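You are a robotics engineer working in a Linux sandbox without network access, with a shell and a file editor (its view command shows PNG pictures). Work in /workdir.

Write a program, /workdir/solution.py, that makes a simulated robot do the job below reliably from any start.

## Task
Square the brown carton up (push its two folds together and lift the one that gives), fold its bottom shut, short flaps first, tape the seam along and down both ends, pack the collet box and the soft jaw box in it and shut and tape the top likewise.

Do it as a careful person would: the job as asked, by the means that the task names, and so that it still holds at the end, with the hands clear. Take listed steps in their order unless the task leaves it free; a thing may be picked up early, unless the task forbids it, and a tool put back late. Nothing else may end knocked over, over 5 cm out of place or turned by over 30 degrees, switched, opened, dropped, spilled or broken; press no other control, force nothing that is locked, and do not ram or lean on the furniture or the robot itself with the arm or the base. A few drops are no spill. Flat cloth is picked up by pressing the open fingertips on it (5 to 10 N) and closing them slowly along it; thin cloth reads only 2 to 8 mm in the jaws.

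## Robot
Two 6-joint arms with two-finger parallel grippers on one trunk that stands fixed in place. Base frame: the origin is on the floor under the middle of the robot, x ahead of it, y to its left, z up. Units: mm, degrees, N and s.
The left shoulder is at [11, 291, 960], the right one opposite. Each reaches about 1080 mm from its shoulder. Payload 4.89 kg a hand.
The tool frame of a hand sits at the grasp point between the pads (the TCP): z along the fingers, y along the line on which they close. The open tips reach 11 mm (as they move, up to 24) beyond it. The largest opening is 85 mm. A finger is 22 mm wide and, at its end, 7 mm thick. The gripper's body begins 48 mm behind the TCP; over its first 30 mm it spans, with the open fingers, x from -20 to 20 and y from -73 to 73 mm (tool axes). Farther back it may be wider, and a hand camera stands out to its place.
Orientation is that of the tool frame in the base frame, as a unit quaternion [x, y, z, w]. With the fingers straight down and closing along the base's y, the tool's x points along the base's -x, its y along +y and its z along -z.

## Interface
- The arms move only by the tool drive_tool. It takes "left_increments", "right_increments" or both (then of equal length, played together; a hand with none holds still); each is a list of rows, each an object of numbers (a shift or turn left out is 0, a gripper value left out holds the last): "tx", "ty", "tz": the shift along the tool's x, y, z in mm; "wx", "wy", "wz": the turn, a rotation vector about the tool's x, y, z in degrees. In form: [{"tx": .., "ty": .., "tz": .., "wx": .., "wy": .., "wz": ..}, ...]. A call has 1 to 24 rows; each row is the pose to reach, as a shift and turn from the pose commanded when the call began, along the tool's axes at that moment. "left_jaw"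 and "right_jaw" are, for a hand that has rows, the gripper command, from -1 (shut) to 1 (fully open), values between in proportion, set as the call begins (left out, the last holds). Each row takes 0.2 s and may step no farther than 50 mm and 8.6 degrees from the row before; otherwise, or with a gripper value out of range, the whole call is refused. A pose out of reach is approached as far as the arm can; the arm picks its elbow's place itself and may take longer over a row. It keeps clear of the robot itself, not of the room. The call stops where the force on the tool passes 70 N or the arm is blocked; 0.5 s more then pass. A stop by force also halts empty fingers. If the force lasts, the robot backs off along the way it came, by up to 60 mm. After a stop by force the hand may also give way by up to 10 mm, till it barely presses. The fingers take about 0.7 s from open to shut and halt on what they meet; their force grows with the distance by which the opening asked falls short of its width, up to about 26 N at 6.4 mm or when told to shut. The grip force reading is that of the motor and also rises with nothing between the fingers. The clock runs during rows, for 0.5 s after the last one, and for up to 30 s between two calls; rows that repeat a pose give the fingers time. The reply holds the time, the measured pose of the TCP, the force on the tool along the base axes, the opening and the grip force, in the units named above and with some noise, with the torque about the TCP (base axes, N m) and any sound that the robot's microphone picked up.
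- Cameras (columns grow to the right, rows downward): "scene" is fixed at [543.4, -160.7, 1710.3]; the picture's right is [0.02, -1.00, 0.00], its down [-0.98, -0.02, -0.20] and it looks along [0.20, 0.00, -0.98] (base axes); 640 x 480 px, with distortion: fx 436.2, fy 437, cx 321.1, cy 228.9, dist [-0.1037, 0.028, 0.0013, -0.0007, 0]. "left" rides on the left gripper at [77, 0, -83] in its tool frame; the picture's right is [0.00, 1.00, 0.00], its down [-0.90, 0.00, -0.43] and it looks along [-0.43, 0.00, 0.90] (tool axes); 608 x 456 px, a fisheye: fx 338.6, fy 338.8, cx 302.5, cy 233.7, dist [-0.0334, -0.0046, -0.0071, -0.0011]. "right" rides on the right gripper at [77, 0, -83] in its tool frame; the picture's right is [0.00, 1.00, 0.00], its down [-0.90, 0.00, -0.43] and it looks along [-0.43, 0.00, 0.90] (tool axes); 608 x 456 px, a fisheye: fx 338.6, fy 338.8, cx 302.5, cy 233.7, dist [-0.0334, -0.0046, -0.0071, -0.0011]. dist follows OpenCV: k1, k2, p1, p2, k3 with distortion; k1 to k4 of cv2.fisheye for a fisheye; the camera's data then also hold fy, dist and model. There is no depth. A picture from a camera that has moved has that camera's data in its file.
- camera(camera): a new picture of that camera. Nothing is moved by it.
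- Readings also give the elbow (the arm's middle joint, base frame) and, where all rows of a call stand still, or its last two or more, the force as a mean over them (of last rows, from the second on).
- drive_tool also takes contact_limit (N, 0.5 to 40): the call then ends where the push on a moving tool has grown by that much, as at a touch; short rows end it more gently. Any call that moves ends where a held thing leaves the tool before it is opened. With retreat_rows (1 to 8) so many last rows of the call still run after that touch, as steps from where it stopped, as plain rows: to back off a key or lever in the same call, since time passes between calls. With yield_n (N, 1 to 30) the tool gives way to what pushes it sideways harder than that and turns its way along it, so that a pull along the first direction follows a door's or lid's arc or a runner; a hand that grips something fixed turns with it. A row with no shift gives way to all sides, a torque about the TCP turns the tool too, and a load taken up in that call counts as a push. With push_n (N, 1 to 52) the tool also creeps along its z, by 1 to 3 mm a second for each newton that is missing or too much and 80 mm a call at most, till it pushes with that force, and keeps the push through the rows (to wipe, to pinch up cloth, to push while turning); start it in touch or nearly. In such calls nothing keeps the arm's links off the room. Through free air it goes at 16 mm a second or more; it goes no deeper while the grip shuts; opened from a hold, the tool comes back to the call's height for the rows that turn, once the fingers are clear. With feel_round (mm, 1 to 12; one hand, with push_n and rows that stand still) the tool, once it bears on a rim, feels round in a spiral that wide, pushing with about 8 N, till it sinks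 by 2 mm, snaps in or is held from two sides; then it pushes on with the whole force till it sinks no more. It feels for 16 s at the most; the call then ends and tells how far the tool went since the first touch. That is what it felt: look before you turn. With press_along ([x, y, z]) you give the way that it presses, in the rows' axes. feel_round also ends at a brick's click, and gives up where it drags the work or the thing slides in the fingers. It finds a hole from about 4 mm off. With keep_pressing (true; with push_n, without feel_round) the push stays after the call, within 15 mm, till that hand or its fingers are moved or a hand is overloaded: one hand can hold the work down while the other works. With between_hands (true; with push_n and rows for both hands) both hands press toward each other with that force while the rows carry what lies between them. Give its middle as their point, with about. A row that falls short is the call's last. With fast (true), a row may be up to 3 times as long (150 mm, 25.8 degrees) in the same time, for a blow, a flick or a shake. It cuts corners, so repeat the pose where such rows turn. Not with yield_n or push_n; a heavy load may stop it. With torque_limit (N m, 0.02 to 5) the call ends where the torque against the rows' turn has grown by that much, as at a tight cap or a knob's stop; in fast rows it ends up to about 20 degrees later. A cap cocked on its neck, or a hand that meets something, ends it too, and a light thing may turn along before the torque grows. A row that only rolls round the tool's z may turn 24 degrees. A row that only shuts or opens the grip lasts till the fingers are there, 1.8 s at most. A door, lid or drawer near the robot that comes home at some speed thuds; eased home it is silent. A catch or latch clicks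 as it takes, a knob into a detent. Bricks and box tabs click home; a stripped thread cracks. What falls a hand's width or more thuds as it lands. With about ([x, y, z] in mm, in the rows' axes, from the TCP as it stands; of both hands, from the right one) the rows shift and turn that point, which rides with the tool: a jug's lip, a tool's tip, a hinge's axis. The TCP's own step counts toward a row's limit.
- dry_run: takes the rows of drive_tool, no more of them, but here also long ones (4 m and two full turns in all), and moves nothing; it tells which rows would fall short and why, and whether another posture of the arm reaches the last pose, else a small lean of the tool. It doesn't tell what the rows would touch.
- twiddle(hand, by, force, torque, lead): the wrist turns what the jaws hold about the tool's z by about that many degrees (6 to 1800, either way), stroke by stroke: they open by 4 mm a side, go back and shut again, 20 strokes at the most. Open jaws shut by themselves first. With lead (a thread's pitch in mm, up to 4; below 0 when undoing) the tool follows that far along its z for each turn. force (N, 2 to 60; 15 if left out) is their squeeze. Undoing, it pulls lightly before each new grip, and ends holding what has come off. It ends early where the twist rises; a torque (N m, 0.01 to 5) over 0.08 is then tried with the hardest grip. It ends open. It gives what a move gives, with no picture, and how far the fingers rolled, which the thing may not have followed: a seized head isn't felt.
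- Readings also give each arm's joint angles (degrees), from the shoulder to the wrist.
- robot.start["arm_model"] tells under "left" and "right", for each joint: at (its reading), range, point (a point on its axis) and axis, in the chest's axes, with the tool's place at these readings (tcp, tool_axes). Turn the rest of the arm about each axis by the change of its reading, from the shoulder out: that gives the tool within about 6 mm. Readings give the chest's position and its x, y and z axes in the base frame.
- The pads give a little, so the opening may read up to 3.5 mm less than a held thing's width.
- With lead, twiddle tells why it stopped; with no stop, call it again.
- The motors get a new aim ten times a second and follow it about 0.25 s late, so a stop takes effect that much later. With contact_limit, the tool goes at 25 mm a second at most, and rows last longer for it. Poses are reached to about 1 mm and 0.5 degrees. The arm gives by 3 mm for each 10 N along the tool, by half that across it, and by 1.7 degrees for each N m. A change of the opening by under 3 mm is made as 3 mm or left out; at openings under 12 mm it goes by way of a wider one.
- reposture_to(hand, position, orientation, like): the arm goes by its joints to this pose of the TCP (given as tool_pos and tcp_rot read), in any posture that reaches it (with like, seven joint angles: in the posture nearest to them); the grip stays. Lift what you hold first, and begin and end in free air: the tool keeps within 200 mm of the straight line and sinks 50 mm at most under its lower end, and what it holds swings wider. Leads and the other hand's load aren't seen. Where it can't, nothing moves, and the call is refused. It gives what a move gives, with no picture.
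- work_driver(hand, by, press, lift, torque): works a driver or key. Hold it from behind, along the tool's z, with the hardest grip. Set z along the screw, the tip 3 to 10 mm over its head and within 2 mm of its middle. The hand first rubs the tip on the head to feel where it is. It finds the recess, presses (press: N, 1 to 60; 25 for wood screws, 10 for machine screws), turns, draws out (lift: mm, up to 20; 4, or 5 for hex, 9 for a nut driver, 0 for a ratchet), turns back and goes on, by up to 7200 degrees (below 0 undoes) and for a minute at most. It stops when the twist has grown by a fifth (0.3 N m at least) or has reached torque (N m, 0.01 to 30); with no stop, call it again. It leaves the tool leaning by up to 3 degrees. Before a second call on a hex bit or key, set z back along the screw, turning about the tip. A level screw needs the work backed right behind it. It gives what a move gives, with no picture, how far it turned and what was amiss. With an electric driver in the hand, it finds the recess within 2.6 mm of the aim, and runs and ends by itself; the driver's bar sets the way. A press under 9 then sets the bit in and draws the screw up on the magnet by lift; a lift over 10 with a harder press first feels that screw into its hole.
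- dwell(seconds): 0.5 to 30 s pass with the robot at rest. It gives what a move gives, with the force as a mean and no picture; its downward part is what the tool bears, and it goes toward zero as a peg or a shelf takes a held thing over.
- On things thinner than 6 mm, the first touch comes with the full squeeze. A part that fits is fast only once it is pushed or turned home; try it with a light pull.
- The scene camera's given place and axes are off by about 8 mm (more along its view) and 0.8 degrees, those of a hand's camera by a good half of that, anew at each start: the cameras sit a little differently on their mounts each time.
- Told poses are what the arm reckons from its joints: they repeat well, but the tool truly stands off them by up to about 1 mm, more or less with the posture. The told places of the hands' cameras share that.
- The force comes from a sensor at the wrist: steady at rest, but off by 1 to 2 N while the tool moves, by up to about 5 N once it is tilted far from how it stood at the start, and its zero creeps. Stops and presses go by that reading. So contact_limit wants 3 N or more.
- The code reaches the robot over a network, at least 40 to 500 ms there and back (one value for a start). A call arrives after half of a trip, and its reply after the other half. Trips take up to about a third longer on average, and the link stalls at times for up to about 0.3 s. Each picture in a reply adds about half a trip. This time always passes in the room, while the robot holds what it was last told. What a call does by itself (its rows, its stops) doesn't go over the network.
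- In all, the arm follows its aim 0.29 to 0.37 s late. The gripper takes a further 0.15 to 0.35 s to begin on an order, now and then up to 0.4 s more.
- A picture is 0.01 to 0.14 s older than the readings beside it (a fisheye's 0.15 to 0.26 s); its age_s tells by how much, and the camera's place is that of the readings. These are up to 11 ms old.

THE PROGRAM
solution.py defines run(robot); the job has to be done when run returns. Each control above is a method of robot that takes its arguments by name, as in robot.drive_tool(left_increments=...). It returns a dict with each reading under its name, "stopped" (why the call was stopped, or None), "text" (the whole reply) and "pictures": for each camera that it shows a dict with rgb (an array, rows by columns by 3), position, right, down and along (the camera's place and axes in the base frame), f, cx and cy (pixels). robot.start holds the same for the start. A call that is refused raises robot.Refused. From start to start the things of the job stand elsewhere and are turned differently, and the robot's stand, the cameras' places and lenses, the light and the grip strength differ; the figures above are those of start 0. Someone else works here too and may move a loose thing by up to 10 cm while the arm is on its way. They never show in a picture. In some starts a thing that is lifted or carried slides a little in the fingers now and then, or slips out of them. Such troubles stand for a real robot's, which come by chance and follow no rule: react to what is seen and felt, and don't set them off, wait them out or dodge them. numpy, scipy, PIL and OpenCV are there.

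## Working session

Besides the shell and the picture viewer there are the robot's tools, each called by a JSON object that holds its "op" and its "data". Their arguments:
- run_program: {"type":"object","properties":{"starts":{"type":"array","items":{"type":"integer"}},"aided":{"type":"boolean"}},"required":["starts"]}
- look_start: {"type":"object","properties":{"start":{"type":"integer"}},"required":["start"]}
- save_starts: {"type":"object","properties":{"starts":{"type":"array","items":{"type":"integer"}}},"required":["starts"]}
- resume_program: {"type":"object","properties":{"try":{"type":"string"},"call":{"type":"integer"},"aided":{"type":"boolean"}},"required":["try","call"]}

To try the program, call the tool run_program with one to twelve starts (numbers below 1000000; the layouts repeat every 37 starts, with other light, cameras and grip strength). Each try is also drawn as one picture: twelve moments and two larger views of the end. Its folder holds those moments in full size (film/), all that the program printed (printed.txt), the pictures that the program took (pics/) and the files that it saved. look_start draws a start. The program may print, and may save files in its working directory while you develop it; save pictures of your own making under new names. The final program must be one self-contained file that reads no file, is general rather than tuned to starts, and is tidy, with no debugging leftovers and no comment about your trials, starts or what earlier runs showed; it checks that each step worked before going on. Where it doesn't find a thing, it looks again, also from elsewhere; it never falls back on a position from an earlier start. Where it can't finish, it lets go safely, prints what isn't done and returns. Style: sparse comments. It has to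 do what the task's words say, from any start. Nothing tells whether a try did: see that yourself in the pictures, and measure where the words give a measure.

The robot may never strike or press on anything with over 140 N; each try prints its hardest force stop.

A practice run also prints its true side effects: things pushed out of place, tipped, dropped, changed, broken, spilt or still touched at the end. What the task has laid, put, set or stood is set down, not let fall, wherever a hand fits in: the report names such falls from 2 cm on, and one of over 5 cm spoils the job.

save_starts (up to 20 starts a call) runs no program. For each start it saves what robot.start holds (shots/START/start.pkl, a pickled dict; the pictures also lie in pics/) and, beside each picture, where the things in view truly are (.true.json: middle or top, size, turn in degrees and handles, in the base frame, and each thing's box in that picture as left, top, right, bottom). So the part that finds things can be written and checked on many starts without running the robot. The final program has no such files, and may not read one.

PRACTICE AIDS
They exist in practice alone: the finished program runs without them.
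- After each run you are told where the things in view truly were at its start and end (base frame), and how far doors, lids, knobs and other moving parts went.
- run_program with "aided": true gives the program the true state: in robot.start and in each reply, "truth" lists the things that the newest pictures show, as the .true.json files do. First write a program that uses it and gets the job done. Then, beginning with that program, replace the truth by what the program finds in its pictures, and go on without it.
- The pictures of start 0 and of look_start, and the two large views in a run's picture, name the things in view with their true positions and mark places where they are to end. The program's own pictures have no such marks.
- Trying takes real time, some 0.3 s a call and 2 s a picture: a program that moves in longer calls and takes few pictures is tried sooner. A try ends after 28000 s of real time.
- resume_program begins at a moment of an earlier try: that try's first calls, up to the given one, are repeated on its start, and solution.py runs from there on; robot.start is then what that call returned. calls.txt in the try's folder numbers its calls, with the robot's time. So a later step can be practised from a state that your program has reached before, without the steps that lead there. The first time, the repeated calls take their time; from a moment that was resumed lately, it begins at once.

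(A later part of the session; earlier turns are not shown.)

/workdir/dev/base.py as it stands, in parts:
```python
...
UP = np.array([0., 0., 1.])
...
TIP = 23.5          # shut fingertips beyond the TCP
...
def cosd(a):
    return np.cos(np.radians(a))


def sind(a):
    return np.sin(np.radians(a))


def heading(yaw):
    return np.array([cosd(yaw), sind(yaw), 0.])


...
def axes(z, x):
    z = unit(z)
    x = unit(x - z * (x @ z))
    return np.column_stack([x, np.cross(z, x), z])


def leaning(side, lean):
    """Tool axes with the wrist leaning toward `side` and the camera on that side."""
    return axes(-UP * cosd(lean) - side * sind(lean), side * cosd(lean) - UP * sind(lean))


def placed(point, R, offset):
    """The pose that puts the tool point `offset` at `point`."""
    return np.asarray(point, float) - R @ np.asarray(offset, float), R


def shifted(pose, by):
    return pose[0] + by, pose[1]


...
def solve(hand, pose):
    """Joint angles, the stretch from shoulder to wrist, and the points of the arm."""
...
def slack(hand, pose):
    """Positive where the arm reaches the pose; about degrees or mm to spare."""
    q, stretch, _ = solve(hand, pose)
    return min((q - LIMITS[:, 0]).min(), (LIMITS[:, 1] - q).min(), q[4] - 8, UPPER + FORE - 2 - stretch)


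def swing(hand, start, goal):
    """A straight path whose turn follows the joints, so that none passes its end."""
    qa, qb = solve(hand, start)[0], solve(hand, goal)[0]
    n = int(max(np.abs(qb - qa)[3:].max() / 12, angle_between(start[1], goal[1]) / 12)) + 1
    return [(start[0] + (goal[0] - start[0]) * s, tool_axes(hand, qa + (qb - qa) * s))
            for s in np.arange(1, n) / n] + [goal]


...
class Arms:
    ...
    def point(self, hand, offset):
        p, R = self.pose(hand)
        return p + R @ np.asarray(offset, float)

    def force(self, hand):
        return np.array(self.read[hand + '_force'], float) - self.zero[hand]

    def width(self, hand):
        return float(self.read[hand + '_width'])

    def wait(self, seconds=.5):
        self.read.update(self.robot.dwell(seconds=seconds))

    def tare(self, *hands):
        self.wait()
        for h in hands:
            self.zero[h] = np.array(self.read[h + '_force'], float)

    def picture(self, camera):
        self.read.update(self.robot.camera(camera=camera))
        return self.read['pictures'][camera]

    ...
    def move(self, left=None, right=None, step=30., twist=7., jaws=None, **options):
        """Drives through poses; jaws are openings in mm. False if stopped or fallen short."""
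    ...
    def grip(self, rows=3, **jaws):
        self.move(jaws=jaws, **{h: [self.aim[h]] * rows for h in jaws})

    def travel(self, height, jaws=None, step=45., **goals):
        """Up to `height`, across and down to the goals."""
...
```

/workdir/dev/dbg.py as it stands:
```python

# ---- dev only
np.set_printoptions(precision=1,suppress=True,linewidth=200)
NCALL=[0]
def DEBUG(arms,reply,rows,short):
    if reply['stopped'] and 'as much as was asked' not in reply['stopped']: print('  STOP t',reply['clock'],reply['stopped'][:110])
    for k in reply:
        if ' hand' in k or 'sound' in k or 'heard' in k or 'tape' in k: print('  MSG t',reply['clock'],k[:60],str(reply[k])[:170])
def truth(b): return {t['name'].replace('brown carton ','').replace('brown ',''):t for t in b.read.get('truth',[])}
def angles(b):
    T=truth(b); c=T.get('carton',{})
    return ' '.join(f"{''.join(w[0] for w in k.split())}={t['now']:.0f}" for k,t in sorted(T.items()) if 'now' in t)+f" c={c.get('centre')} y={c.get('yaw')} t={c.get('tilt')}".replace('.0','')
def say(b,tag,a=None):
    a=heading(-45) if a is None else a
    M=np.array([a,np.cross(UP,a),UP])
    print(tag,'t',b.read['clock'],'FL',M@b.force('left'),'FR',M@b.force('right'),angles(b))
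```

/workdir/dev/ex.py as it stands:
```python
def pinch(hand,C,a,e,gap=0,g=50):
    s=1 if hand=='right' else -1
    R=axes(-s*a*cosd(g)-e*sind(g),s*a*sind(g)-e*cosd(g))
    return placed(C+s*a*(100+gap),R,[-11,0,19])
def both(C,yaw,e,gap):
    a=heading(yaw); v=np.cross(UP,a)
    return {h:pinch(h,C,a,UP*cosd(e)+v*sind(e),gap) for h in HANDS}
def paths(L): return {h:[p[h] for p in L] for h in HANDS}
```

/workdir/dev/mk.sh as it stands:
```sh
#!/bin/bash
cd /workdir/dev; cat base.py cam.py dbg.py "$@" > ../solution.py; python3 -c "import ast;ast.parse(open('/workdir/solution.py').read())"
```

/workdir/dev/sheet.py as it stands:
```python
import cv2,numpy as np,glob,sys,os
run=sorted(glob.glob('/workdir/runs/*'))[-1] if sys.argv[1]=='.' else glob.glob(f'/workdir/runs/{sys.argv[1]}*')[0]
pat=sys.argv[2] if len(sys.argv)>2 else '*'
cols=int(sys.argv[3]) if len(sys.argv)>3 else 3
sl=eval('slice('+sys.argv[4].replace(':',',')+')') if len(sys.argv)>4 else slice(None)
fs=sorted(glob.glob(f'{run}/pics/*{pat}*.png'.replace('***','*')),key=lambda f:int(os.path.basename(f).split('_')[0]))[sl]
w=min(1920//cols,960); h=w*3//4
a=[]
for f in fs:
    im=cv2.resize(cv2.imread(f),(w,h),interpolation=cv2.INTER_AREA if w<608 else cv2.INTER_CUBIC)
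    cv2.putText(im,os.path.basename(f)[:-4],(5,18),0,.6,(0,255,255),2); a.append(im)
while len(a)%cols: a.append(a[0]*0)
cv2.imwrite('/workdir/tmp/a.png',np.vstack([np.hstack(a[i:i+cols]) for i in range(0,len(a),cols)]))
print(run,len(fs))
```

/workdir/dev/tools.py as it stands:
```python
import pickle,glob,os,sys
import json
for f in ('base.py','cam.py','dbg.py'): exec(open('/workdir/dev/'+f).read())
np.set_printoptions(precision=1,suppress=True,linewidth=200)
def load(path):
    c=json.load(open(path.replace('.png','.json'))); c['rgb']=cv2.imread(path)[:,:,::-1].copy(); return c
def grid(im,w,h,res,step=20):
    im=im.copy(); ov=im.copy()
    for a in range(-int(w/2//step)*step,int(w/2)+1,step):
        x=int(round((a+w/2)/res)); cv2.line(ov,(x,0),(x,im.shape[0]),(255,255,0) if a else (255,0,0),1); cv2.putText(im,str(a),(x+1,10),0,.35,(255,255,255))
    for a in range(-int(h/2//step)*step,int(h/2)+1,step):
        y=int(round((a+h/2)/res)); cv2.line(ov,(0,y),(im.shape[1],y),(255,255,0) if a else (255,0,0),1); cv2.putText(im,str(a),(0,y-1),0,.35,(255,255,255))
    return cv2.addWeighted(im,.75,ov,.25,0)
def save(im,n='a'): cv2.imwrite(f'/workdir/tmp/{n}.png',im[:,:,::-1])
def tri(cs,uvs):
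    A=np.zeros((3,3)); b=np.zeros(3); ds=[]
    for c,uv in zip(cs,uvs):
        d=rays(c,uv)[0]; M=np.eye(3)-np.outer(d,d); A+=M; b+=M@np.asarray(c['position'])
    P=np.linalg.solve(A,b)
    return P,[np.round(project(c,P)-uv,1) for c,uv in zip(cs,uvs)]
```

{"op": "resume_program", "data": {"try": "014_start17", "call": 25, "aided": true}}

```text
start 17: the program ran to its end; ended at 68 s after 15 calls; force stops 0; side effects: none; picture: runs/015_start17/film.png
truly, at the start (base frame, mm): brown carton middle [718.0, 11.0, 742.0], turned -45.0 degrees; collet box middle [460.0, 163.0, 758.0], turned 17.0 degrees; brown carton inside top [686.0, -21.0, 813.0], turned -45.0 degrees; soft jaw box middle [651.0, 279.0, 760.0], turned 53.0 degrees; brown carton back bottom flap middle [756.0, -149.0, 751.0], turned to 0.0 degrees (shut 90.0, open 0.0); brown carton front bottom flap middle [657.0, -50.0, 742.0], turned to 0.0 degrees (shut 90.0, open 0.0); brown carton left bottom flap middle [638.0, -26.0, 748.0], turned to 0.0 degrees (shut 90.0, open 0.0); brown carton back wall middle [817.0, -88.0, 751.0], turned to 178.0 degrees (shut 90.0, open 0.0); brown carton left wall middle [696.0, 32.0, 748.0], turned to 2.0 degrees (shut 90.0, open 0.0); brown carton back top flap middle [878.0, -27.0, 751.0], turned to 0.0 degrees (shut 90.0, open 0.0); brown carton left top flap middle [755.0, 90.0, 748.0], turned to 0.0 degrees (shut 90.0, open 0.0); brown carton front top flap middle [779.0, 72.0, 742.0], turned to 0.0 degrees (shut 90.0, open 0.0)
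truly, at the end (base frame, mm): brown carton middle [589.0, -3.0, 861.0], turned -80.0 degrees; collet box middle [460.0, 163.0, 758.0], turned 17.0 degrees; brown carton inside top [660.0, 9.0, 906.0], turned -80.0 degrees; soft jaw box middle [651.0, 279.0, 760.0], turned 53.0 degrees; brown carton right wall middle [677.0, -91.0, 861.0], turned to 90.7 degrees (shut 90.0, open 0.0); brown carton left wall middle [643.0, 110.0, 861.0], turned to 90.7 degrees (shut 90.0, open 0.0); brown carton left bottom flap middle [643.0, 110.0, 944.0], turned to -0.0 degrees (shut 90.0, open 0.0); brown carton right bottom flap middle [677.0, -91.0, 944.0], turned to -0.0 degrees (shut 90.0, open 0.0); brown carton right top flap middle [677.0, -91.0, 779.0], turned to -0.0 degrees (shut 90.0, open 0.0); brown carton left top flap middle [643.0, 110.0, 779.0], turned to -0.0 degrees (shut 90.0, open 0.0); brown carton back wall middle [731.0, 23.0, 861.0], turned to 89.3 degrees (shut 90.0, open 0.0); brown carton back bottom flap middle [731.0, 23.0, 948.0], turned to 0.0 degrees (shut 90.0, open 0.0); brown carton back top flap middle [731.0, 23.0, 775.0], turned to -0.4 degrees (shut 90.0, open 0.0); brown carton front bottom flap middle [589.0, -3.0, 948.0], turned to 0.0 degrees (shut 90.0, open 0.0); brown carton front top flap middle [590.0, -3.0, 775.0], turned to 1.2 degrees (shut 90.0, open 0.0); red tape gun middle [1004.0, -235.0, 769.0], turned 55.0 degrees
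truly, parts that move: brown carton back bottom flap turns from 90 (shut) to 0 (open) degrees: 0 at the start, 0 to 0 on the way, 0 at the end; brown carton front bottom flap turns from 90 (shut) to 0 (open) degrees: 0 at the start, 0 to 0 on the way, 0 at the end; brown carton left bottom flap turns from 90 (shut) to 0 (open) degrees: 0 at the start, 0 to 0 on the way, -0 at the end; brown carton back wall turns from 90 (shut) to 0 (open) degrees: 178 at the start, 45 to 178 on the way, 89.3 at the end; brown carton left wall turns from 90 (shut) to 0 (open) degrees: 2 at the start, 2 to 135 on the way, 90.7 at the end; brown carton back top flap turns from 90 (shut) to 0 (open) degrees: 0 at the start, -0.4 to 0.3 on the way, -0.4 at the end; brown carton left top flap turns from 90 (shut) to 0 (open) degrees: 0 at the start, 0 to 0 on the way, -0 at the end; brown carton front top flap turns from 90 (shut) to 0 (open) degrees: 0 at the start, 0 to 1.2 on the way, 1.2 at the end
, 64, 742] y=-45 t=0
-1 t 54.4 FL [-10.8   0.2  -0.3] FR [11.7  0.8 -1. ] bbf=0 btf=0 bw=90 fbf=0 ftf=0 lbf=-0 ltf=-0 lw=90 rbf=-0 rtf=-0 rw=90 c=[664, 64, 742] y=-45 t=0
-3 t 56.1 FL [-16.5   0.1   0. ] FR [18.3  0.5 -0.7] bbf=0 btf=0 bw=90 fbf=0 ftf=0 lbf=-0 ltf=-0 lw=90 rbf=-0 rtf=-0 rw=90 c=[666, 63, 743] y=-46 t=0
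up t 58.2 FL [-15.5   0.2  -1.4] FR [16.8  0.4 -1.1] bbf=0 btf=0 bw=89 fbf=0 ftf=0 lbf=-0 ltf=-0 lw=91 rbf=-0 rtf=-0 rw=91 c=[664, 63, 818] y=-45 t=1
turn t 60.2 FL [-15.7   0.4  -0.6] FR [17.   0.4 -2.2] bbf=0 btf=0 bw=89 fbf=0 ftf=0 lbf=-0 ltf=-0 lw=91 rbf=-0 rtf=-0 rw=91 c=[634, 26, 828] y=-57 t=30
turn t 62.1 FL [-15.4   0.1  -1. ] FR [17.1  1.  -2.4] bbf=0 btf=0 bw=89 fbf=0 ftf=0 lbf=-0 ltf=-0 lw=91 rbf=-0 rtf=-0 rw=91 c=[605, 5, 853] y=-69 t=60
turn t 64.1 FL [-13.3  -1.4  -1.3] FR [16.1  0.3 -2.4] bbf=0 btf=0 bw=89 fbf=0 ftf=0 lbf=-0 ltf=-0 lw=91 rbf=-0 rtf=-0 rw=91 c=[591, -3, 889] y=-80 t=90
low t 65.5 FL [-12.9  -1.    3.4] FR [18.3 -0.5 -0.9] bbf=0 btf=0 bw=89 fbf=0 ftf=-0 lbf=-0 ltf=-0 lw=91 rbf=-0 rtf=-0 rw=91 c=[591, -3, 861] y=-80 t=90
low t 66.4 FL [-12.5   0.1   6.1] FR [15.8 -0.9  4.8] bbf=0 btf=0 bw=89 fbf=0 ftf=1 lbf=-0 ltf=-0 lw=91 rbf=-0 rtf=-0 rw=91 c=[590, -3, 861] y=-80 t=90
  STOP t 67.6 stopped in row 4 (right hand): the held thing left the tool; the commanded pose is now the measured one
  MSG t 67.6 stopped in row 4 (right hand) the held thing left the tool; the commanded pose is now the measured one
off t 67.6 FL [ 2.7 -1.1 -0.8] FR [ 0.9 -0.7 -2. ] bbf=0 btf=-0 bw=89 fbf=0 ftf=1 lbf=-0 ltf=-0 lw=91 rbf=-0 rtf=-0 rw=91 c=[589, -3, 861] y=-80 t=90
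carton [589.0, -3.0, 861.0] None None
collet box [460.0, 163.0, 758.0] None None
inside None None None
soft jaw box [651.0, 279.0, 760.0] None None
right wall [677.0, -91.0, 861.0] [608.0, -102.0, 861.0] 90.7
left wall [643.0, 110.0, 861.0] [712.0, 121.0, 861.0] 90.7
left bottom flap [643.0, 110.0, 944.0] [643.0, 110.0, 908.0] -0.0
right bottom flap [677.0, -91.0, 944.0] [677.0, -91.0, 908.0] -0.0
right top flap [677.0, -91.0, 779.0] [677.0, -91.0, 815.0] -0.0
left top flap [643.0, 110.0, 779.0] [643.0, 110.0, 815.0] -0.0
back wall [731.0, 23.0, 861.0] [745.0, -76.0, 861.0] 89.3
back bottom flap [731.0, 23.0, 948.0] [731.0, 23.0, 912.0] 0.0
back top flap [731.0, 23.0, 775.0] [731.0, 23.0, 811.0] -0.4
front bottom flap [589.0, -3.0, 948.0] [589.0, -3.0, 912.0] 0.0
front top flap [590.0, -3.0, 775.0] [589.0, -3.0, 811.0] 1.2
red tape gun [1004.0, -235.0, 769.0] None None
```

```bash
cd /workdir/dev
cat >> ex.py <<'E'
def on_flap(hinge,out,phi,R,r=52.,gap=0.):
    along=UP*cosd(phi)-out*sind(phi); n=out*cosd(phi)+UP*sind(phi)
    reach=11*abs(R[:,0]@n)+7*abs(R[:,1]@n)
    return placed(hinge+along*r+n*(1.75+reach+gap),R,[0,0,TIP])
E
cat > e12.py <<'E'
def run(robot):
    b=Arms(robot)
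    C=np.array([660,9.5,861]); a=heading(-80); v=np.cross(UP,a)
    S={'left':-1,'right':1}
    def sf(phi,gap=0,r=52): return {h:on_flap(C+s*a*101.5+UP*47,s*a,phi,leaning(s*a,25),r,gap) for h,s in S.items()}
    b.move(step=15,jaws={'left':70,'right':70},**both(C,-80,45,35))
    b.move(jaws={'left':0,'right':0},**{h:swing(h,b.aim[h],p) for h,p in sf(0,30).items()})
    b.tare('left','right')
    b.move(step=10,**sf(0,2)); say(b,0,a)
    for p0 in (0,30,60,90,110):
        p1={0:30,30:60,60:90,90:110,110:130}[p0]
        b.move(step=8,**paths([sf(p) for p in np.arange(p0+10,p1+1,10)])); say(b,p1,a)
    b.picture('scene')
    b.move(step=15,**paths([sf(p) for p in (110,90,70,50)]+[sf(50,40)])); say(b,'rel',a)
    b.picture('scene');b.picture('left')
    Rl=leaning(-a,30); Rr=leaning(a,30)
    def lf(phi,gap=0,r=52): return {h:on_flap(C+s*v*72+UP*51,s*v,phi,leaning(S[h]*a,30),r,gap) for h,s in (('left',1),('right',-1))}
    b.travel(1030,**lf(0,20)); say(b,'l0',a)
    for p0 in (0,30,60):
        b.move(step=8,**paths([lf(p) for p in np.arange(p0+(10 if p0 else 0),p0+31,10)])); say(b,p0+30,a)
    b.picture('scene')
    b.move(step=15,**paths([lf(p) for p in (70,50,30)]+[lf(30,30)])); say(b,'rel',a)
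    b.picture('scene');b.picture('left')
E
sed -i "s/^def angles(b):/def angles(b):\n    T=truth(b); c=T.get('carton',{})\n    return ' '.join(f\"{''.join(w[0] for w in k.split())}={t['now']:.0f}\" for k,t in sorted(T.items()) if 'now' in t and abs(t['now'])>1.5 and k not in ('back wall','right wall'))+f\" c={c.get('centre')} y={c.get('yaw')} t={c.get('tilt')}\".replace('.0','')\ndef angles0(b):/" dbg.py
./mk.sh ex.py e12.py
```

```text
(no output)
```

{"op": "resume_program", "data": {"try": "015_start17", "call": 40, "aided": true}}

```text
start 17: the program ran to its end; ended at 95 s after 21 calls; force stops 4, the hardest at 93 N; side effects: spares carton back bottom is still touched; spares carton front bottom is still touched; picture: runs/016_start17/film.png
truly, at the start (base frame, mm): brown carton middle [718.0, 11.0, 742.0], turned -45.0 degrees; collet box middle [460.0, 163.0, 758.0], turned 17.0 degrees; brown carton inside top [686.0, -21.0, 813.0], turned -45.0 degrees; soft jaw box middle [651.0, 279.0, 760.0], turned 53.0 degrees; brown carton back bottom flap middle [756.0, -149.0, 751.0], turned to 0.0 degrees (shut 90.0, open 0.0); brown carton front bottom flap middle [657.0, -50.0, 742.0], turned to 0.0 degrees (shut 90.0, open 0.0); brown carton left bottom flap middle [638.0, -26.0, 748.0], turned to 0.0 degrees (shut 90.0, open 0.0); brown carton back wall middle [817.0, -88.0, 751.0], turned to 178.0 degrees (shut 90.0, open 0.0); brown carton left wall middle [696.0, 32.0, 748.0], turned to 2.0 degrees (shut 90.0, open 0.0); brown carton back top flap middle [878.0, -27.0, 751.0], turned to 0.0 degrees (shut 90.0, open 0.0); brown carton left top flap middle [755.0, 90.0, 748.0], turned to 0.0 degrees (shut 90.0, open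 0.0); brown carton front top flap middle [779.0, 72.0, 742.0], turned to 0.0 degrees (shut 90.0, open 0.0)
truly, at the end (base frame, mm): brown carton middle [594.0, 1.0, 861.0], turned -76.0 degrees; collet box middle [460.0, 163.0, 758.0], turned 17.0 degrees; brown carton inside top [664.0, 18.0, 906.0], turned -76.0 degrees; soft jaw box middle [651.0, 279.0, 760.0], turned 53.0 degrees; brown carton front bottom flap middle [598.0, 2.0, 948.0], turned to 7.3 degrees (shut 90.0, open 0.0); brown carton back bottom flap middle [729.0, 34.0, 948.0], turned to 7.3 degrees (shut 90.0, open 0.0); brown carton right bottom flap middle [680.0, -49.0, 922.0], turned to 67.1 degrees (shut 90.0, open 0.0); brown carton left bottom flap middle [647.0, 85.0, 922.0], turned to 67.1 degrees (shut 90.0, open 0.0); brown carton back wall middle [733.0, 35.0, 861.0], turned to 90.1 degrees (shut 90.0, open 0.0); brown carton right wall middle [688.0, -81.0, 861.0], turned to 89.9 degrees (shut 90.0, open 0.0); brown carton left wall middle [639.0, 117.0, 861.0], turned to 89.9 degrees (shut 90.0, open 0.0); brown carton front top flap middle [595.0, 1.0, 775.0], turned to 2.1 degrees (shut 90.0, open 0.0); brown carton back top flap middle [733.0, 35.0, 775.0], turned to 1.0 degrees (shut 90.0, open 0.0); brown carton right top flap middle [688.0, -81.0, 779.0], turned to -0.0 degrees (shut 90.0, open 0.0); brown carton left top flap middle [639.0, 117.0, 779.0], turned to -0.0 degrees (shut 90.0, open 0.0); leaflet middle [1003.0, 197.0, 873.0], turned -45.0 degrees
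truly, parts that move: brown carton back bottom flap turns from 90 (shut) to 0 (open) degrees: 0 at the start, 0 to 7.3 on the way, 7.3 at the end; brown carton front bottom flap turns from 90 (shut) to 0 (open) degrees: 0 at the start, 0 to 7.3 on the way, 7.3 at the end; brown carton left bottom flap turns from 90 (shut) to 0 (open) degrees: 0 at the start, 0 to 128.1 on the way, 67.1 at the end; brown carton back wall turns from 90 (shut) to 0 (open) degrees: 178 at the start, 89 to 178 on the way, 90.1 at the end; brown carton left wall turns from 90 (shut) to 0 (open) degrees: 2 at the start, 2 to 91 on the way, 89.9 at the end; brown carton back top flap turns from 90 (shut) to 0 (open) degrees: 0 at the start, -0.4 to 1 on the way, 1 at the end; brown carton left top flap turns from 90 (shut) to 0 (open) degrees: 0 at the start, 0 to 0 on the way, -0 at the end; brown carton front top flap turns from 90 (shut) to 0 (open) degrees: 0 at the start, 0 to 3.4 on the way, 2.1 at the end
0 t 74.8 FL [0.1 0.1 0.1] FR [ 0.8 -0.6  0.4] lw=91 c=[589, -3, 861] y=-80 t=90
30 t 76.7 FL [-4.2  0.5  0.8] FR [ 5.2 -0.3  0.4] lbf=29 lw=90 rbf=29 c=[589, -2, 861] y=-80 t=90
60 t 78.7 FL [-3.2 -0.2  2. ] FR [3.7 0.1 2.3] lbf=59 lw=90 rbf=60 c=[589, -2, 861] y=-80 t=90
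90 t 80.2 FL [-2.   0.8  4.6] FR [ 2.6 -0.9  4.5] lbf=88 lw=90 rbf=88 c=[590, -2, 861] y=-80 t=90
110 t 81.4 FL [-0.6 -0.1  4.7] FR [ 1.2 -0.1  4.7] lbf=108 lw=90 rbf=108 c=[590, -2, 861] y=-80 t=90
130 t 83.0 FL [ 1.1 -0.3  4.1] FR [-0.8  0.   3.6] lbf=128 lw=90 rbf=128 c=[590, -2, 861] y=-80 t=90
rel t 85.9 FL [1.  0.3 0.3] FR [-0.5 -0.   0. ] lbf=66 lw=90 rbf=66 c=[590, -2, 861] y=-80 t=90
l0 t 88.1 FL [0.4 0.3 0.6] FR [-0.1 -0.6  0.7] lbf=66 lw=90 rbf=66 c=[590, -2, 861] y=-80 t=90
  STOP t 90.7 stopped in row 9 (right hand): the force on the tool passed its limit at 75 N (the readings are from after the
  MSG t 90.7 stopped in row 9 (right hand) the force on the tool passed its limit at 75 N (the readings are from after the stop); the commanded pose is now the measured one
30 t 90.7 FL [ 0.1  6.9 -0.8] FR [ 1.2 -7.9  1.8] bbf=7 fbf=7 lbf=67 lw=90 rbf=67 c=[593, -2, 861] y=-77 t=89
  STOP t 92.3 stopped in row 5 (right hand): the force on the tool passed its limit at 88 N (the readings are from after the
  MSG t 92.3 stopped in row 5 (right hand) the force on the tool passed its limit at 88 N (the readings are from after the stop); the commanded pose is now the measured one
60 t 92.3 FL [-0.7  5.9 -0.4] FR [ 1.  -6.4  2.2] bbf=7 fbf=7 lbf=67 lw=90 rbf=67 c=[593, -1, 861] y=-76 t=89
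  STOP t 93.7 stopped in row 5 (right hand): the force on the tool passed its limit at 93 N (the readings are from after the
  MSG t 93.7 stopped in row 5 (right hand) the force on the tool passed its limit at 93 N (the readings are from after the stop); the commanded pose is now the measured one
90 t 93.7 FL [0.6 6.2 2.2] FR [ 1.  -7.3  2.3] bbf=7 fbf=7 ftf=3 lbf=67 lw=90 rbf=67 c=[593, -1, 861] y=-76 t=90
  STOP t 95.1 stopped in row 4 (right hand): the force on the tool passed its limit at 80 N (the readings are from after the
  MSG t 95.1 stopped in row 4 (right hand) the force on the tool passed its limit at 80 N (the readings are from after the stop); the commanded pose is now the measured one
rel t 95.1 FL [-0.6  5.9  1.4] FR [ 1.8 -6.5  1.6] bbf=7 fbf=7 ftf=3 lbf=67 lw=90 rbf=67 c=[594, 0, 861] y=-76 t=90
```

```bash
cd /workdir/dev; grep -n "" ../runs/016_start17/calls.txt | sed -n 40,62p | cut -d: -f2 | tr '\n' ';'
cat > e13.py <<'E'
def run(robot):
    b=Arms(robot)
    C=np.array([660.5,10,861]); a=heading(-80); v=np.cross(UP,a)
    S={'left':-1,'right':1}
    def sf(phi,gap=0,r=52): return {h:on_flap(C+s*a*101.5+UP*47,s*a,phi,leaning(s*a,np.interp(phi,(110,165),(25,10))),r,gap) for h,s in S.items()}
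    for top in (140,150,160):
        b.move(step=8,**paths([sf(p) for p in np.arange(120,top+1,10)])); say(b,top,a)
        b.move(step=15,**paths([sf(p) for p in (130,110,90,70)])); say(b,'rel',a); b.wait(3); say(b,'3s',a)
        if truth(b)['left bottom flap']['now']>86: break
        b.move(step=15,**paths([sf(p) for p in (90,110)]))
    b.move(step=15,**sf(60,40))
    b.picture('scene')
    def lf(phi,gap=0,r=52): return {h:on_flap(C+s*v*72+UP*51,s*v,phi,leaning(S[h]*a,30),r,gap) for h,s in (('left',1),('right',-1))}
    b.travel(1030,**lf(0,20)); say(b,'l0',a)
    for p0 in (0,30,60):
        ok=b.move(step=8,contact_limit=15,**paths([lf(p) for p in np.arange(p0+(10 if p0 else 0),p0+31,10)])); say(b,p0+30,a)
        if not ok: break
    b.picture('scene')
    b.move(step=15,**paths([lf(p) for p in (70,50,30)]+[lf(30,30)])); say(b,'rel',a)
    b.picture('scene');b.picture('left')
E
./mk.sh ex.py e13.py
```

```text
40 67.7 s camera;41 69.6 s drive_tool;42 72.3 s drive_tool;43 73.4 s dwell;44 74.8 s drive_tool;45 76.7 s drive_tool;46 78.7 s drive_tool;47 80.2 s drive_tool;48 81.4 s drive_tool;49 83.0 s drive_tool;50 83.0 s camera;51 85.9 s drive_tool;52 85.9 s camera;53 86.1 s camera;54 88.1 s drive_tool;55 90.7 s drive_tool;56 92.3 s drive_tool;57 93.7 s drive_tool;58 93.8 s camera;59 95.1 s drive_tool;60 95.2 s camera;61 95.4 s camera;
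```

{"op": "resume_program", "data": {"try": "016_start17", "call": 49, "aided": true}}

```text
start 17: the program ran to its end; ended at 123 s after 22 calls; force stops 0; side effects: none; picture: runs/017_start17/film.png
truly, at the start (base frame, mm): brown carton middle [718.0, 11.0, 742.0], turned -45.0 degrees; collet box middle [460.0, 163.0, 758.0], turned 17.0 degrees; brown carton inside top [686.0, -21.0, 813.0], turned -45.0 degrees; soft jaw box middle [651.0, 279.0, 760.0], turned 53.0 degrees; brown carton back bottom flap middle [756.0, -149.0, 751.0], turned to 0.0 degrees (shut 90.0, open 0.0); brown carton front bottom flap middle [657.0, -50.0, 742.0], turned to 0.0 degrees (shut 90.0, open 0.0); brown carton left bottom flap middle [638.0, -26.0, 748.0], turned to 0.0 degrees (shut 90.0, open 0.0); brown carton back wall middle [817.0, -88.0, 751.0], turned to 178.0 degrees (shut 90.0, open 0.0); brown carton left wall middle [696.0, 32.0, 748.0], turned to 2.0 degrees (shut 90.0, open 0.0); brown carton back top flap middle [878.0, -27.0, 751.0], turned to 0.0 degrees (shut 90.0, open 0.0); brown carton left top flap middle [755.0, 90.0, 748.0], turned to 0.0 degrees (shut 90.0, open 0.0); brown carton front top flap middle [779.0, 72.0, 742.0], turned to 0.0 degrees (shut 90.0, open 0.0)
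truly, at the end (base frame, mm): brown carton middle [600.0, -3.0, 861.0], turned -76.0 degrees; collet box middle [460.0, 163.0, 758.0], turned 17.0 degrees; brown carton inside top [670.0, 14.0, 906.0], turned -76.0 degrees; soft jaw box middle [651.0, 279.0, 760.0], turned 53.0 degrees; brown carton back bottom flap middle [716.0, 23.0, 938.0], turned to 44.7 degrees (shut 90.0, open 0.0); brown carton front bottom flap middle [624.0, 3.0, 938.0], turned to 44.2 degrees (shut 90.0, open 0.0); brown carton left bottom flap middle [654.0, 77.0, 910.0], turned to 87.0 degrees (shut 90.0, open 0.0); brown carton right bottom flap middle [686.0, -51.0, 910.0], turned to 87.0 degrees (shut 90.0, open 0.0); brown carton back wall middle [740.0, 29.0, 861.0], turned to 90.9 degrees (shut 90.0, open 0.0); brown carton left wall middle [646.0, 112.0, 861.0], turned to 89.1 degrees (shut 90.0, open 0.0); brown carton right wall middle [695.0, -86.0, 861.0], turned to 89.1 degrees (shut 90.0, open 0.0); brown carton back top flap middle [739.0, 29.0, 775.0], turned to 2.0 degrees (shut 90.0, open 0.0); brown carton front top flap middle [600.0, -3.0, 775.0], turned to -0.3 degrees (shut 90.0, open 0.0); brown carton left top flap middle [646.0, 112.0, 779.0], turned to -0.0 degrees (shut 90.0, open 0.0); brown carton right top flap middle [694.0, -86.0, 779.0], turned to -0.0 degrees (shut 90.0, open 0.0); leaflet middle [1003.0, 197.0, 873.0], turned -45.0 degrees
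truly, parts that move: brown carton back bottom flap turns from 90 (shut) to 0 (open) degrees: 0 at the start, 0 to 89.3 on the way, 44.7 at the end; brown carton front bottom flap turns from 90 (shut) to 0 (open) degrees: 0 at the start, 0 to 88.9 on the way, 44.2 at the end; brown carton left bottom flap turns from 90 (shut) to 0 (open) degrees: 0 at the start, 0 to 160.5 on the way, 87 at the end; brown carton back wall turns from 90 (shut) to 0 (open) degrees: 178 at the start, 89.3 to 178 on the way, 90.9 at the end; brown carton left wall turns from 90 (shut) to 0 (open) degrees: 2 at the start, 2 to 90.7 on the way, 89.1 at the end; brown carton back top flap turns from 90 (shut) to 0 (open) degrees: 0 at the start, -0.4 to 2.5 on the way, 2 at the end; brown carton left top flap turns from 90 (shut) to 0 (open) degrees: 0 at the start, 0 to 0 on the way, -0 at the end; brown carton front top flap turns from 90 (shut) to 0 (open) degrees: 0 at the start, -0.6 to 1.2 on the way, -0.3 at the end
140 t 84.4 FL [ 0.7 -0.2  3.3] FR [-2.5 -0.8  4.2] lbf=140 lw=90 rbf=140 c=[590, -2, 861] y=-80 t=90
rel t 86.4 FL [-0.4  0.2  0. ] FR [-0.9 -0.6  0.9] lbf=73 lw=90 rbf=74 c=[589, -2, 861] y=-80 t=90
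3s t 90.0 FL [-0.1  0.2 -0.2] FR [-1.  -0.6  0.8] lbf=73 lw=90 rbf=74 c=[589, -2, 861] y=-80 t=90
150 t 92.9 FL [1.5 0.3 2.4] FR [-2.2 -1.7  3.3] lbf=151 lw=90 rbf=150 c=[590, -2, 861] y=-80 t=90
rel t 95.0 FL [-0.6  0.5 -0.7] FR [-1.5 -0.3  1.2] lbf=79 lw=89 rbf=79 c=[589, -2, 861] y=-80 t=90
3s t 98.6 FL [ 0.1  0.5 -0.2] FR [-1.6 -0.4  0.9] lbf=79 lw=89 rbf=79 c=[589, -2, 861] y=-80 t=90
160 t 102.0 FL [2.2 1.2 1.8] FR [-3.  -0.5  2.7] lbf=160 lw=89 rbf=160 c=[589, -2, 861] y=-80 t=90
rel t 104.2 FL [-0.2  0.3 -0.8] FR [-1.1 -0.6  0.8] lbf=86 lw=89 rbf=86 c=[589, -2, 861] y=-80 t=90
3s t 107.8 FL [-0.3  0.5 -0.7] FR [-1.3 -0.5  0.9] lbf=86 lw=89 rbf=86 c=[589, -2, 861] y=-80 t=90
l0 t 113.2 FL [ 0.   0.6 -0.6] FR [-1.1 -1.5  1.7] lbf=86 lw=89 rbf=86 c=[589, -2, 861] y=-80 t=90
30 t 116.0 FL [-1.2  7.6 -0.1] FR [ 0.5 -8.9  1. ] bbf=32 fbf=23 lbf=86 lw=88 rbf=87 c=[595, -3, 862] y=-77 t=90
60 t 117.9 FL [-0.4  5.3  2.9] FR [-1.8 -8.1  4.7] bbf=62 btf=2 fbf=49 lbf=87 lw=89 rbf=88 c=[600, -3, 861] y=-76 t=90
90 t 119.9 FL [-0.9  2.5  4.5] FR [-1.6 -4.2  7.1] bbf=89 btf=2 fbf=89 lbf=90 lw=89 rbf=90 c=[601, -3, 861] y=-76 t=90
rel t 122.5 FL [0.  0.  0.1] FR [-1.  -0.8  0.5] bbf=45 btf=2 fbf=44 lbf=87 lw=89 rbf=87 c=[600, -3, 861] y=-76 t=90
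```

```bash
cd /workdir/dev
ls ../runs/005_start4/pics ../runs/006_start4/pics ../runs/007_start4/pics ../runs/008_start4/pics | grep png | tr '\n' ' '; python3 sheet.py 005 '*' 3 3:9
```

```text
000_left.png 000_right.png 000_scene.png 002_right.png 006_right.png 008_right.png 013_right.png 014_scene.png 015_left.png 018_left.png 023_left.png 026_left.png 030_left.png 034_scene.png 039_scene.png 040_left.png 044_left.png 047_left.png 051_left.png 054_left.png 058_left.png 059_scene.png /workdir/runs/005_start4 5
```

View /workdir/tmp/a.png

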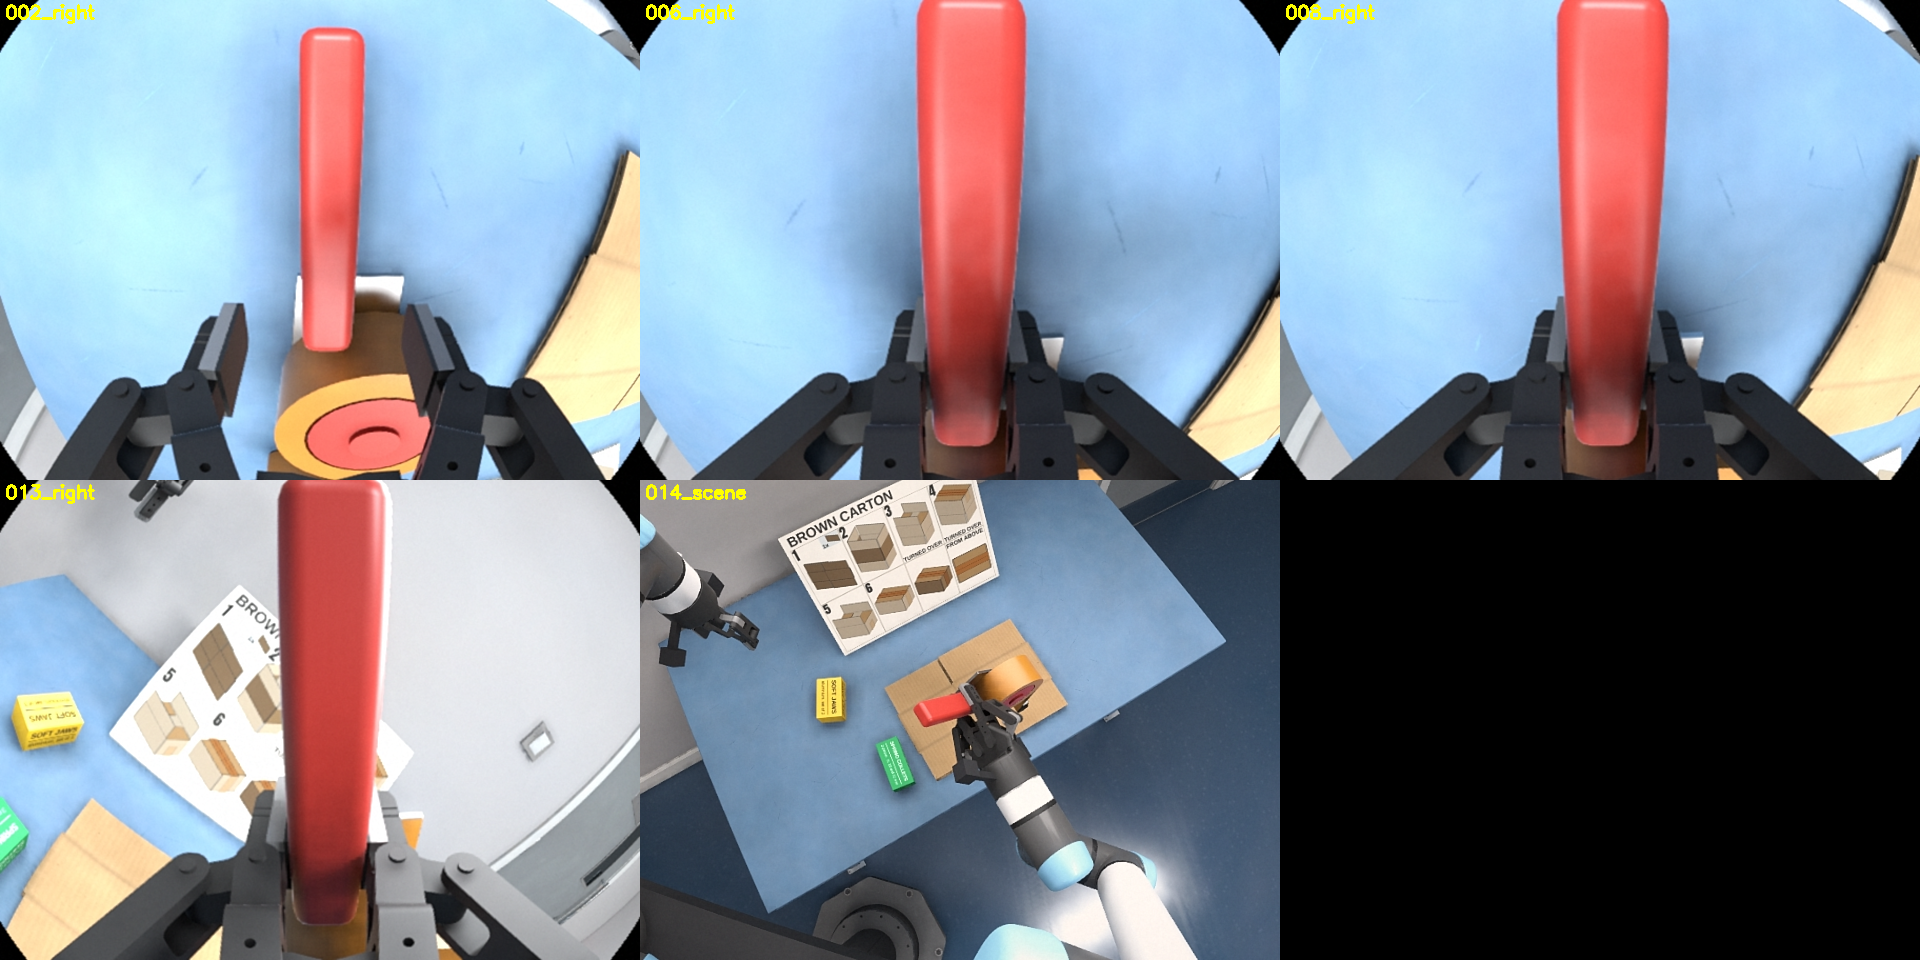

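```bash
cd /workdir/dev; python3 - <<'E'
import cv2,numpy as np,glob
fs=sorted(glob.glob('../runs/00[678]*/pics/*_left.png'))
print(fs)
a=[cv2.imread(f) for f in fs[:6]]
cv2.imwrite('../tmp/a.png',np.vstack([np.hstack(a[:3]),np.hstack(a[3:6])]))
E
```

```text
['../runs/006_start4/pics/015_left.png', '../runs/006_start4/pics/018_left.png', '../runs/006_start4/pics/023_left.png', '../runs/006_start4/pics/026_left.png', '../runs/006_start4/pics/030_left.png', '../runs/007_start4/pics/040_left.png', '../runs/008_start4/pics/044_left.png', '../runs/008_start4/pics/047_left.png', '../runs/008_start4/pics/051_left.png', '../runs/008_start4/pics/054_left.png', '../runs/008_start4/pics/058_left.png']
```

View /workdir/tmp/a.png

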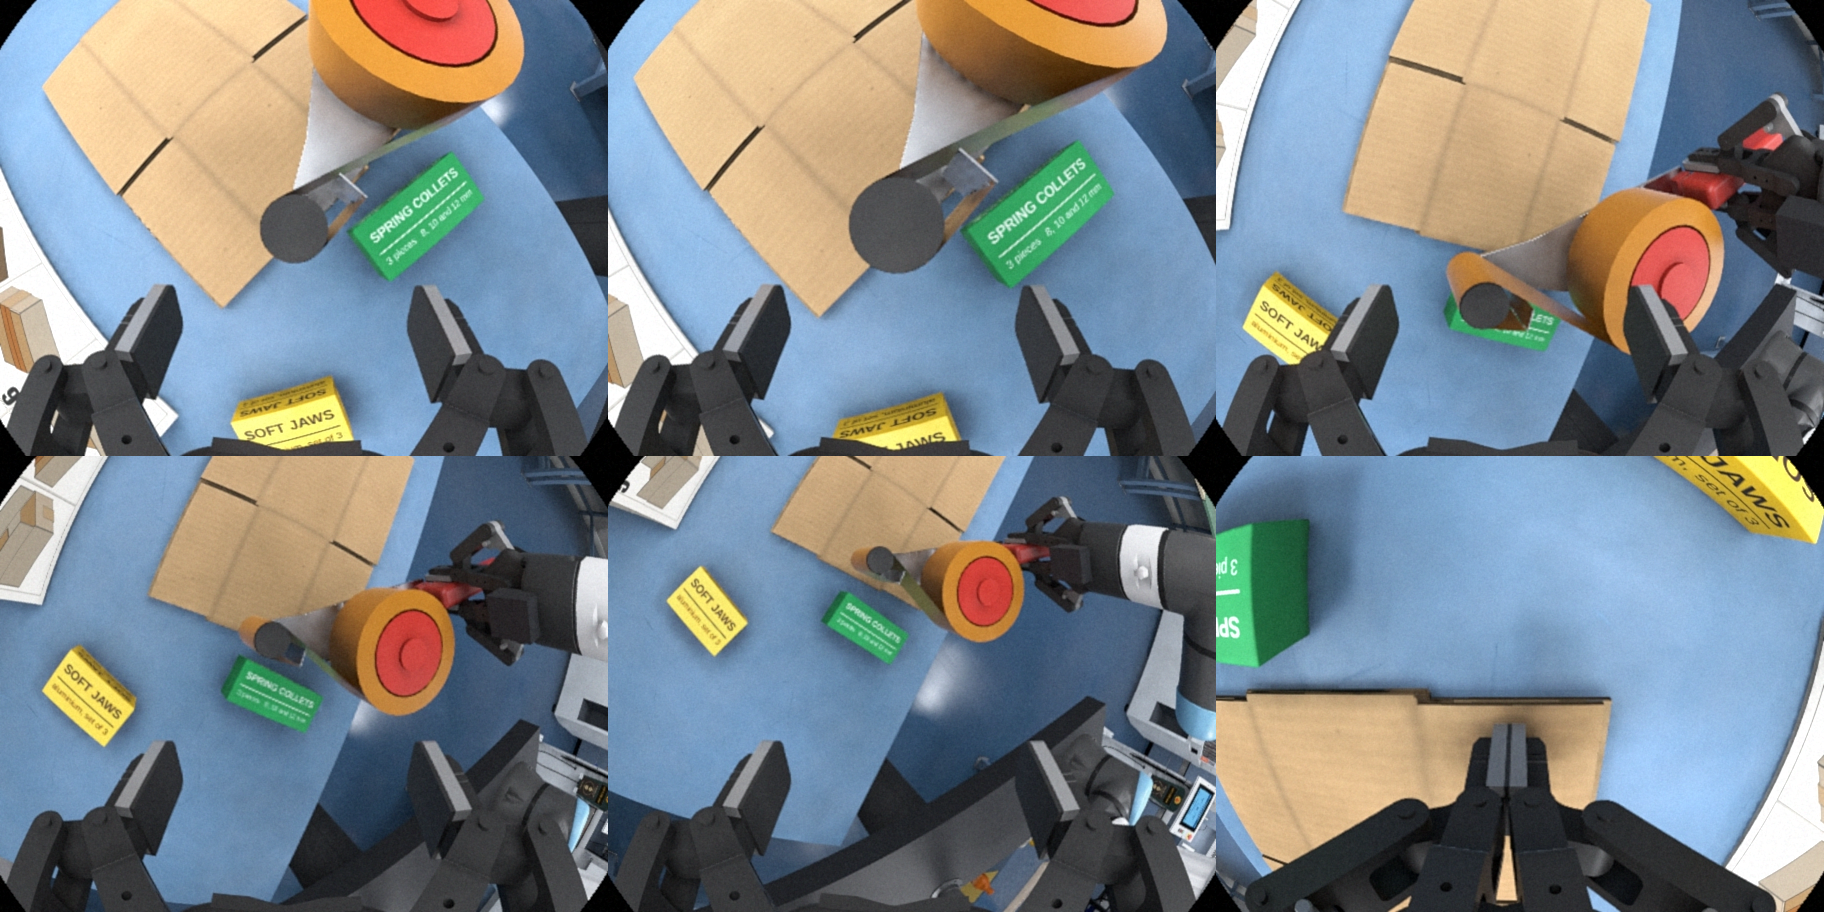

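```bash
cd /workdir/dev; cat >> ex.py <<'E'
ROLLER=np.array([141.,53.,0.])
def grip_in_gun(beta,x=-50):
    ex,ey,n=np.eye(3)
    return np.array([x,18.,2.]),axes(n*cosd(beta)+ex*sind(beta),ex)
def gun_lying(c,yaw):
    ex=heading(yaw); return np.array(c,float),np.column_stack([ex,np.cross(ex,UP),-UP])
def compose(A,B): return A[0]+A[1]@B[0],A[1]@B[1]
def gun_at(roller,t,alpha):
    ex=-(t*cosd(alpha)+UP*sind(alpha)); n=np.cross(t,UP)
    return placed(roller,np.column_stack([ex,np.cross(n,ex),n]),ROLLER)
E
cat > t.py <<'E'
exec(open('tools.py').read()); exec(open('ex.py').read())
for beta in (0,15,30,45):
    G=grip_in_gun(beta)
    P=compose(gun_lying((1004,-235,769),55),G)
    print('beta',beta,'pick',round(slack('right',P)),solve('right',P)[0])
    for yaw in (-45,-76,-100):
        C=np.array([670,13,914.]); a=heading(yaw)
        out=[]
        for s,h,al in ((116,-60,170),(116,-60,140),(116,-60,115),(116,0,115),(100,12,80),(0,12,70),(-100,12,50),(-116,-60,0),(-116,-60,30),(-116,-60,80)):
            P=compose(gun_at(C+a*s+UP*h,-a,al),G); out.append(f"{slack('right',P):4.0f}({solve('right',P)[0][5]:4.0f})")
        print('  ',yaw,' '.join(out))
E
python3 t.py
```

```text
beta 0 pick -16 [ -0.   86.6   0.   86.6  90.  125. ]
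   -45   29(  80)   31(  50)   34(  25)   34(  25)   43( -10)   44( -20)   40( -40)   23( -90)   29( -60)   34( -10)
   -76   11(  80)   19(  50)   26(  25)   33(  25)   42( -10)   47( -20)   46( -40)   32( -90)   41( -60)   45( -10)
   -100   -4(  80)    8(  50)   21(  25)   29(  25)   39( -10)   29( -20)   21( -40)  -78( -90)  -24( -60)   25( -10)
beta 15 pick 26 [ -3.3  73.7  29.9 111.7  77.3 122.6]
   -45   12(  73)   19(  31)   29(   7)   29(   7)   49( -20)   56( -25)   57( -40)   28( -90)   41( -58)   53( -14)
   -76   17(  78)   34(  44)   46(  21)   47(  21)   54(  -8)   54( -14)   35( -29)   15( -90)   26( -51)   51(  -2)
   -100   -6(  80)   18(  51)   36(  30)   37(  30)   37(   4)   26(  -0)   13( -13) -140( -90)  -30( -34)   25(  12)
beta 30 pick 43 [ -6.6  69.1  45.2 129.6  63.9 121.9]
   -45   -2(  30)   14(  -2)   30( -13)   30( -13)   57( -27)   60( -27)   60( -35)   33( -90)   43( -52)   56( -15)
   -76   20(  72)   34(  32)   47(  13)   49(  13)   59(  -5)   51(  -5)   28( -13)  -46( -90)   15( -29)   51(   7)
   -100   -3(  78)   26(  47)   34(  31)   37(  31)   41(  16)   29(  19)   15(  21) -188(  90)  -34(  23)   31(  29)
beta 45 pick 42 [ -9.7  69.5  52.9 145.5  50.3 123.7]
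   -45    5( -64)   19( -33)   36( -28)   36( -28)   66( -30)   67( -26)   49( -27)   15( -90)   30( -41)   62( -15)
   -76    5(  49)   27(  13)   52(   5)   52(   5)   67(  -2)   50(   3)   28(   7)  -93(  90)   11(   7)   55(  13)
   -100    8(  72)   26(  38)   37(  28)   41(  28)   47(  25)   36(  32)  -30(  42) -248(  90) -112(  54)   41(  39)
```

```bash
cd /workdir/dev; cat >> ex.py <<'E'
def sayg(b,tag,a):
    M=np.array([a,np.cross(UP,a),UP]); T=truth(b); g=T.get('red tape gun',{})
    print(tag,'t',b.read['clock'],'FL',M@b.force('left'),'FR',M@b.force('right'),'w',b.width('right'),angles(b),[k for k in T if 'tape' in k and 'gun' not in k])
E
cat > e14.py <<'E'
def run(robot):
    b=Arms(robot)
    C=np.array([670,13,914.]); a=heading(-76); v=np.cross(UP,a)
    G=grip_in_gun(25); P=compose(gun_lying((1004,-235,769),55),G)
    def hold(h): return placed(C-a*60+UP*h,leaning(-a,20),[11,0,21])
    b.travel(1040,jaws={'left':50,'right':60},left=hold(75),right=(P[0]-P[1][:,2]*70,P[1]))
    b.tare('left','right')
    b.move(left=hold(8),step=10); sayg(b,'h8',a)
    b.move(left=hold(-8),step=4,contact_limit=8); sayg(b,'hold',a); print(b.point('left',[11,0,21]))
    b.picture('right')
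    b.move(right=P,step=15); b.grip(5,right=0); sayg(b,'grip',a)
    b.move(right=shifted(P,UP*60),step=15); b.wait(); b.picture('right'); print(truth(b).get('red tape gun'))
    Q=compose(gun_at(C+a*(103.5+12+30)-UP*55,-a,140),G)
    b.move(right=shifted(P,UP*240),step=30)
    b.move(right=swing('right',b.aim['right'],shifted(Q,UP*100+a*60))+[Q],step=30)
    b.tare('right'); b.picture('scene'); b.picture('right'); b.picture('left'); sayg(b,'pre',a); print(truth(b).get('red tape gun'))
E
./mk.sh ex.py e14.py; tail -1 ../runs/017_start17/calls.txt
```

```text
71 122.7 s camera
```

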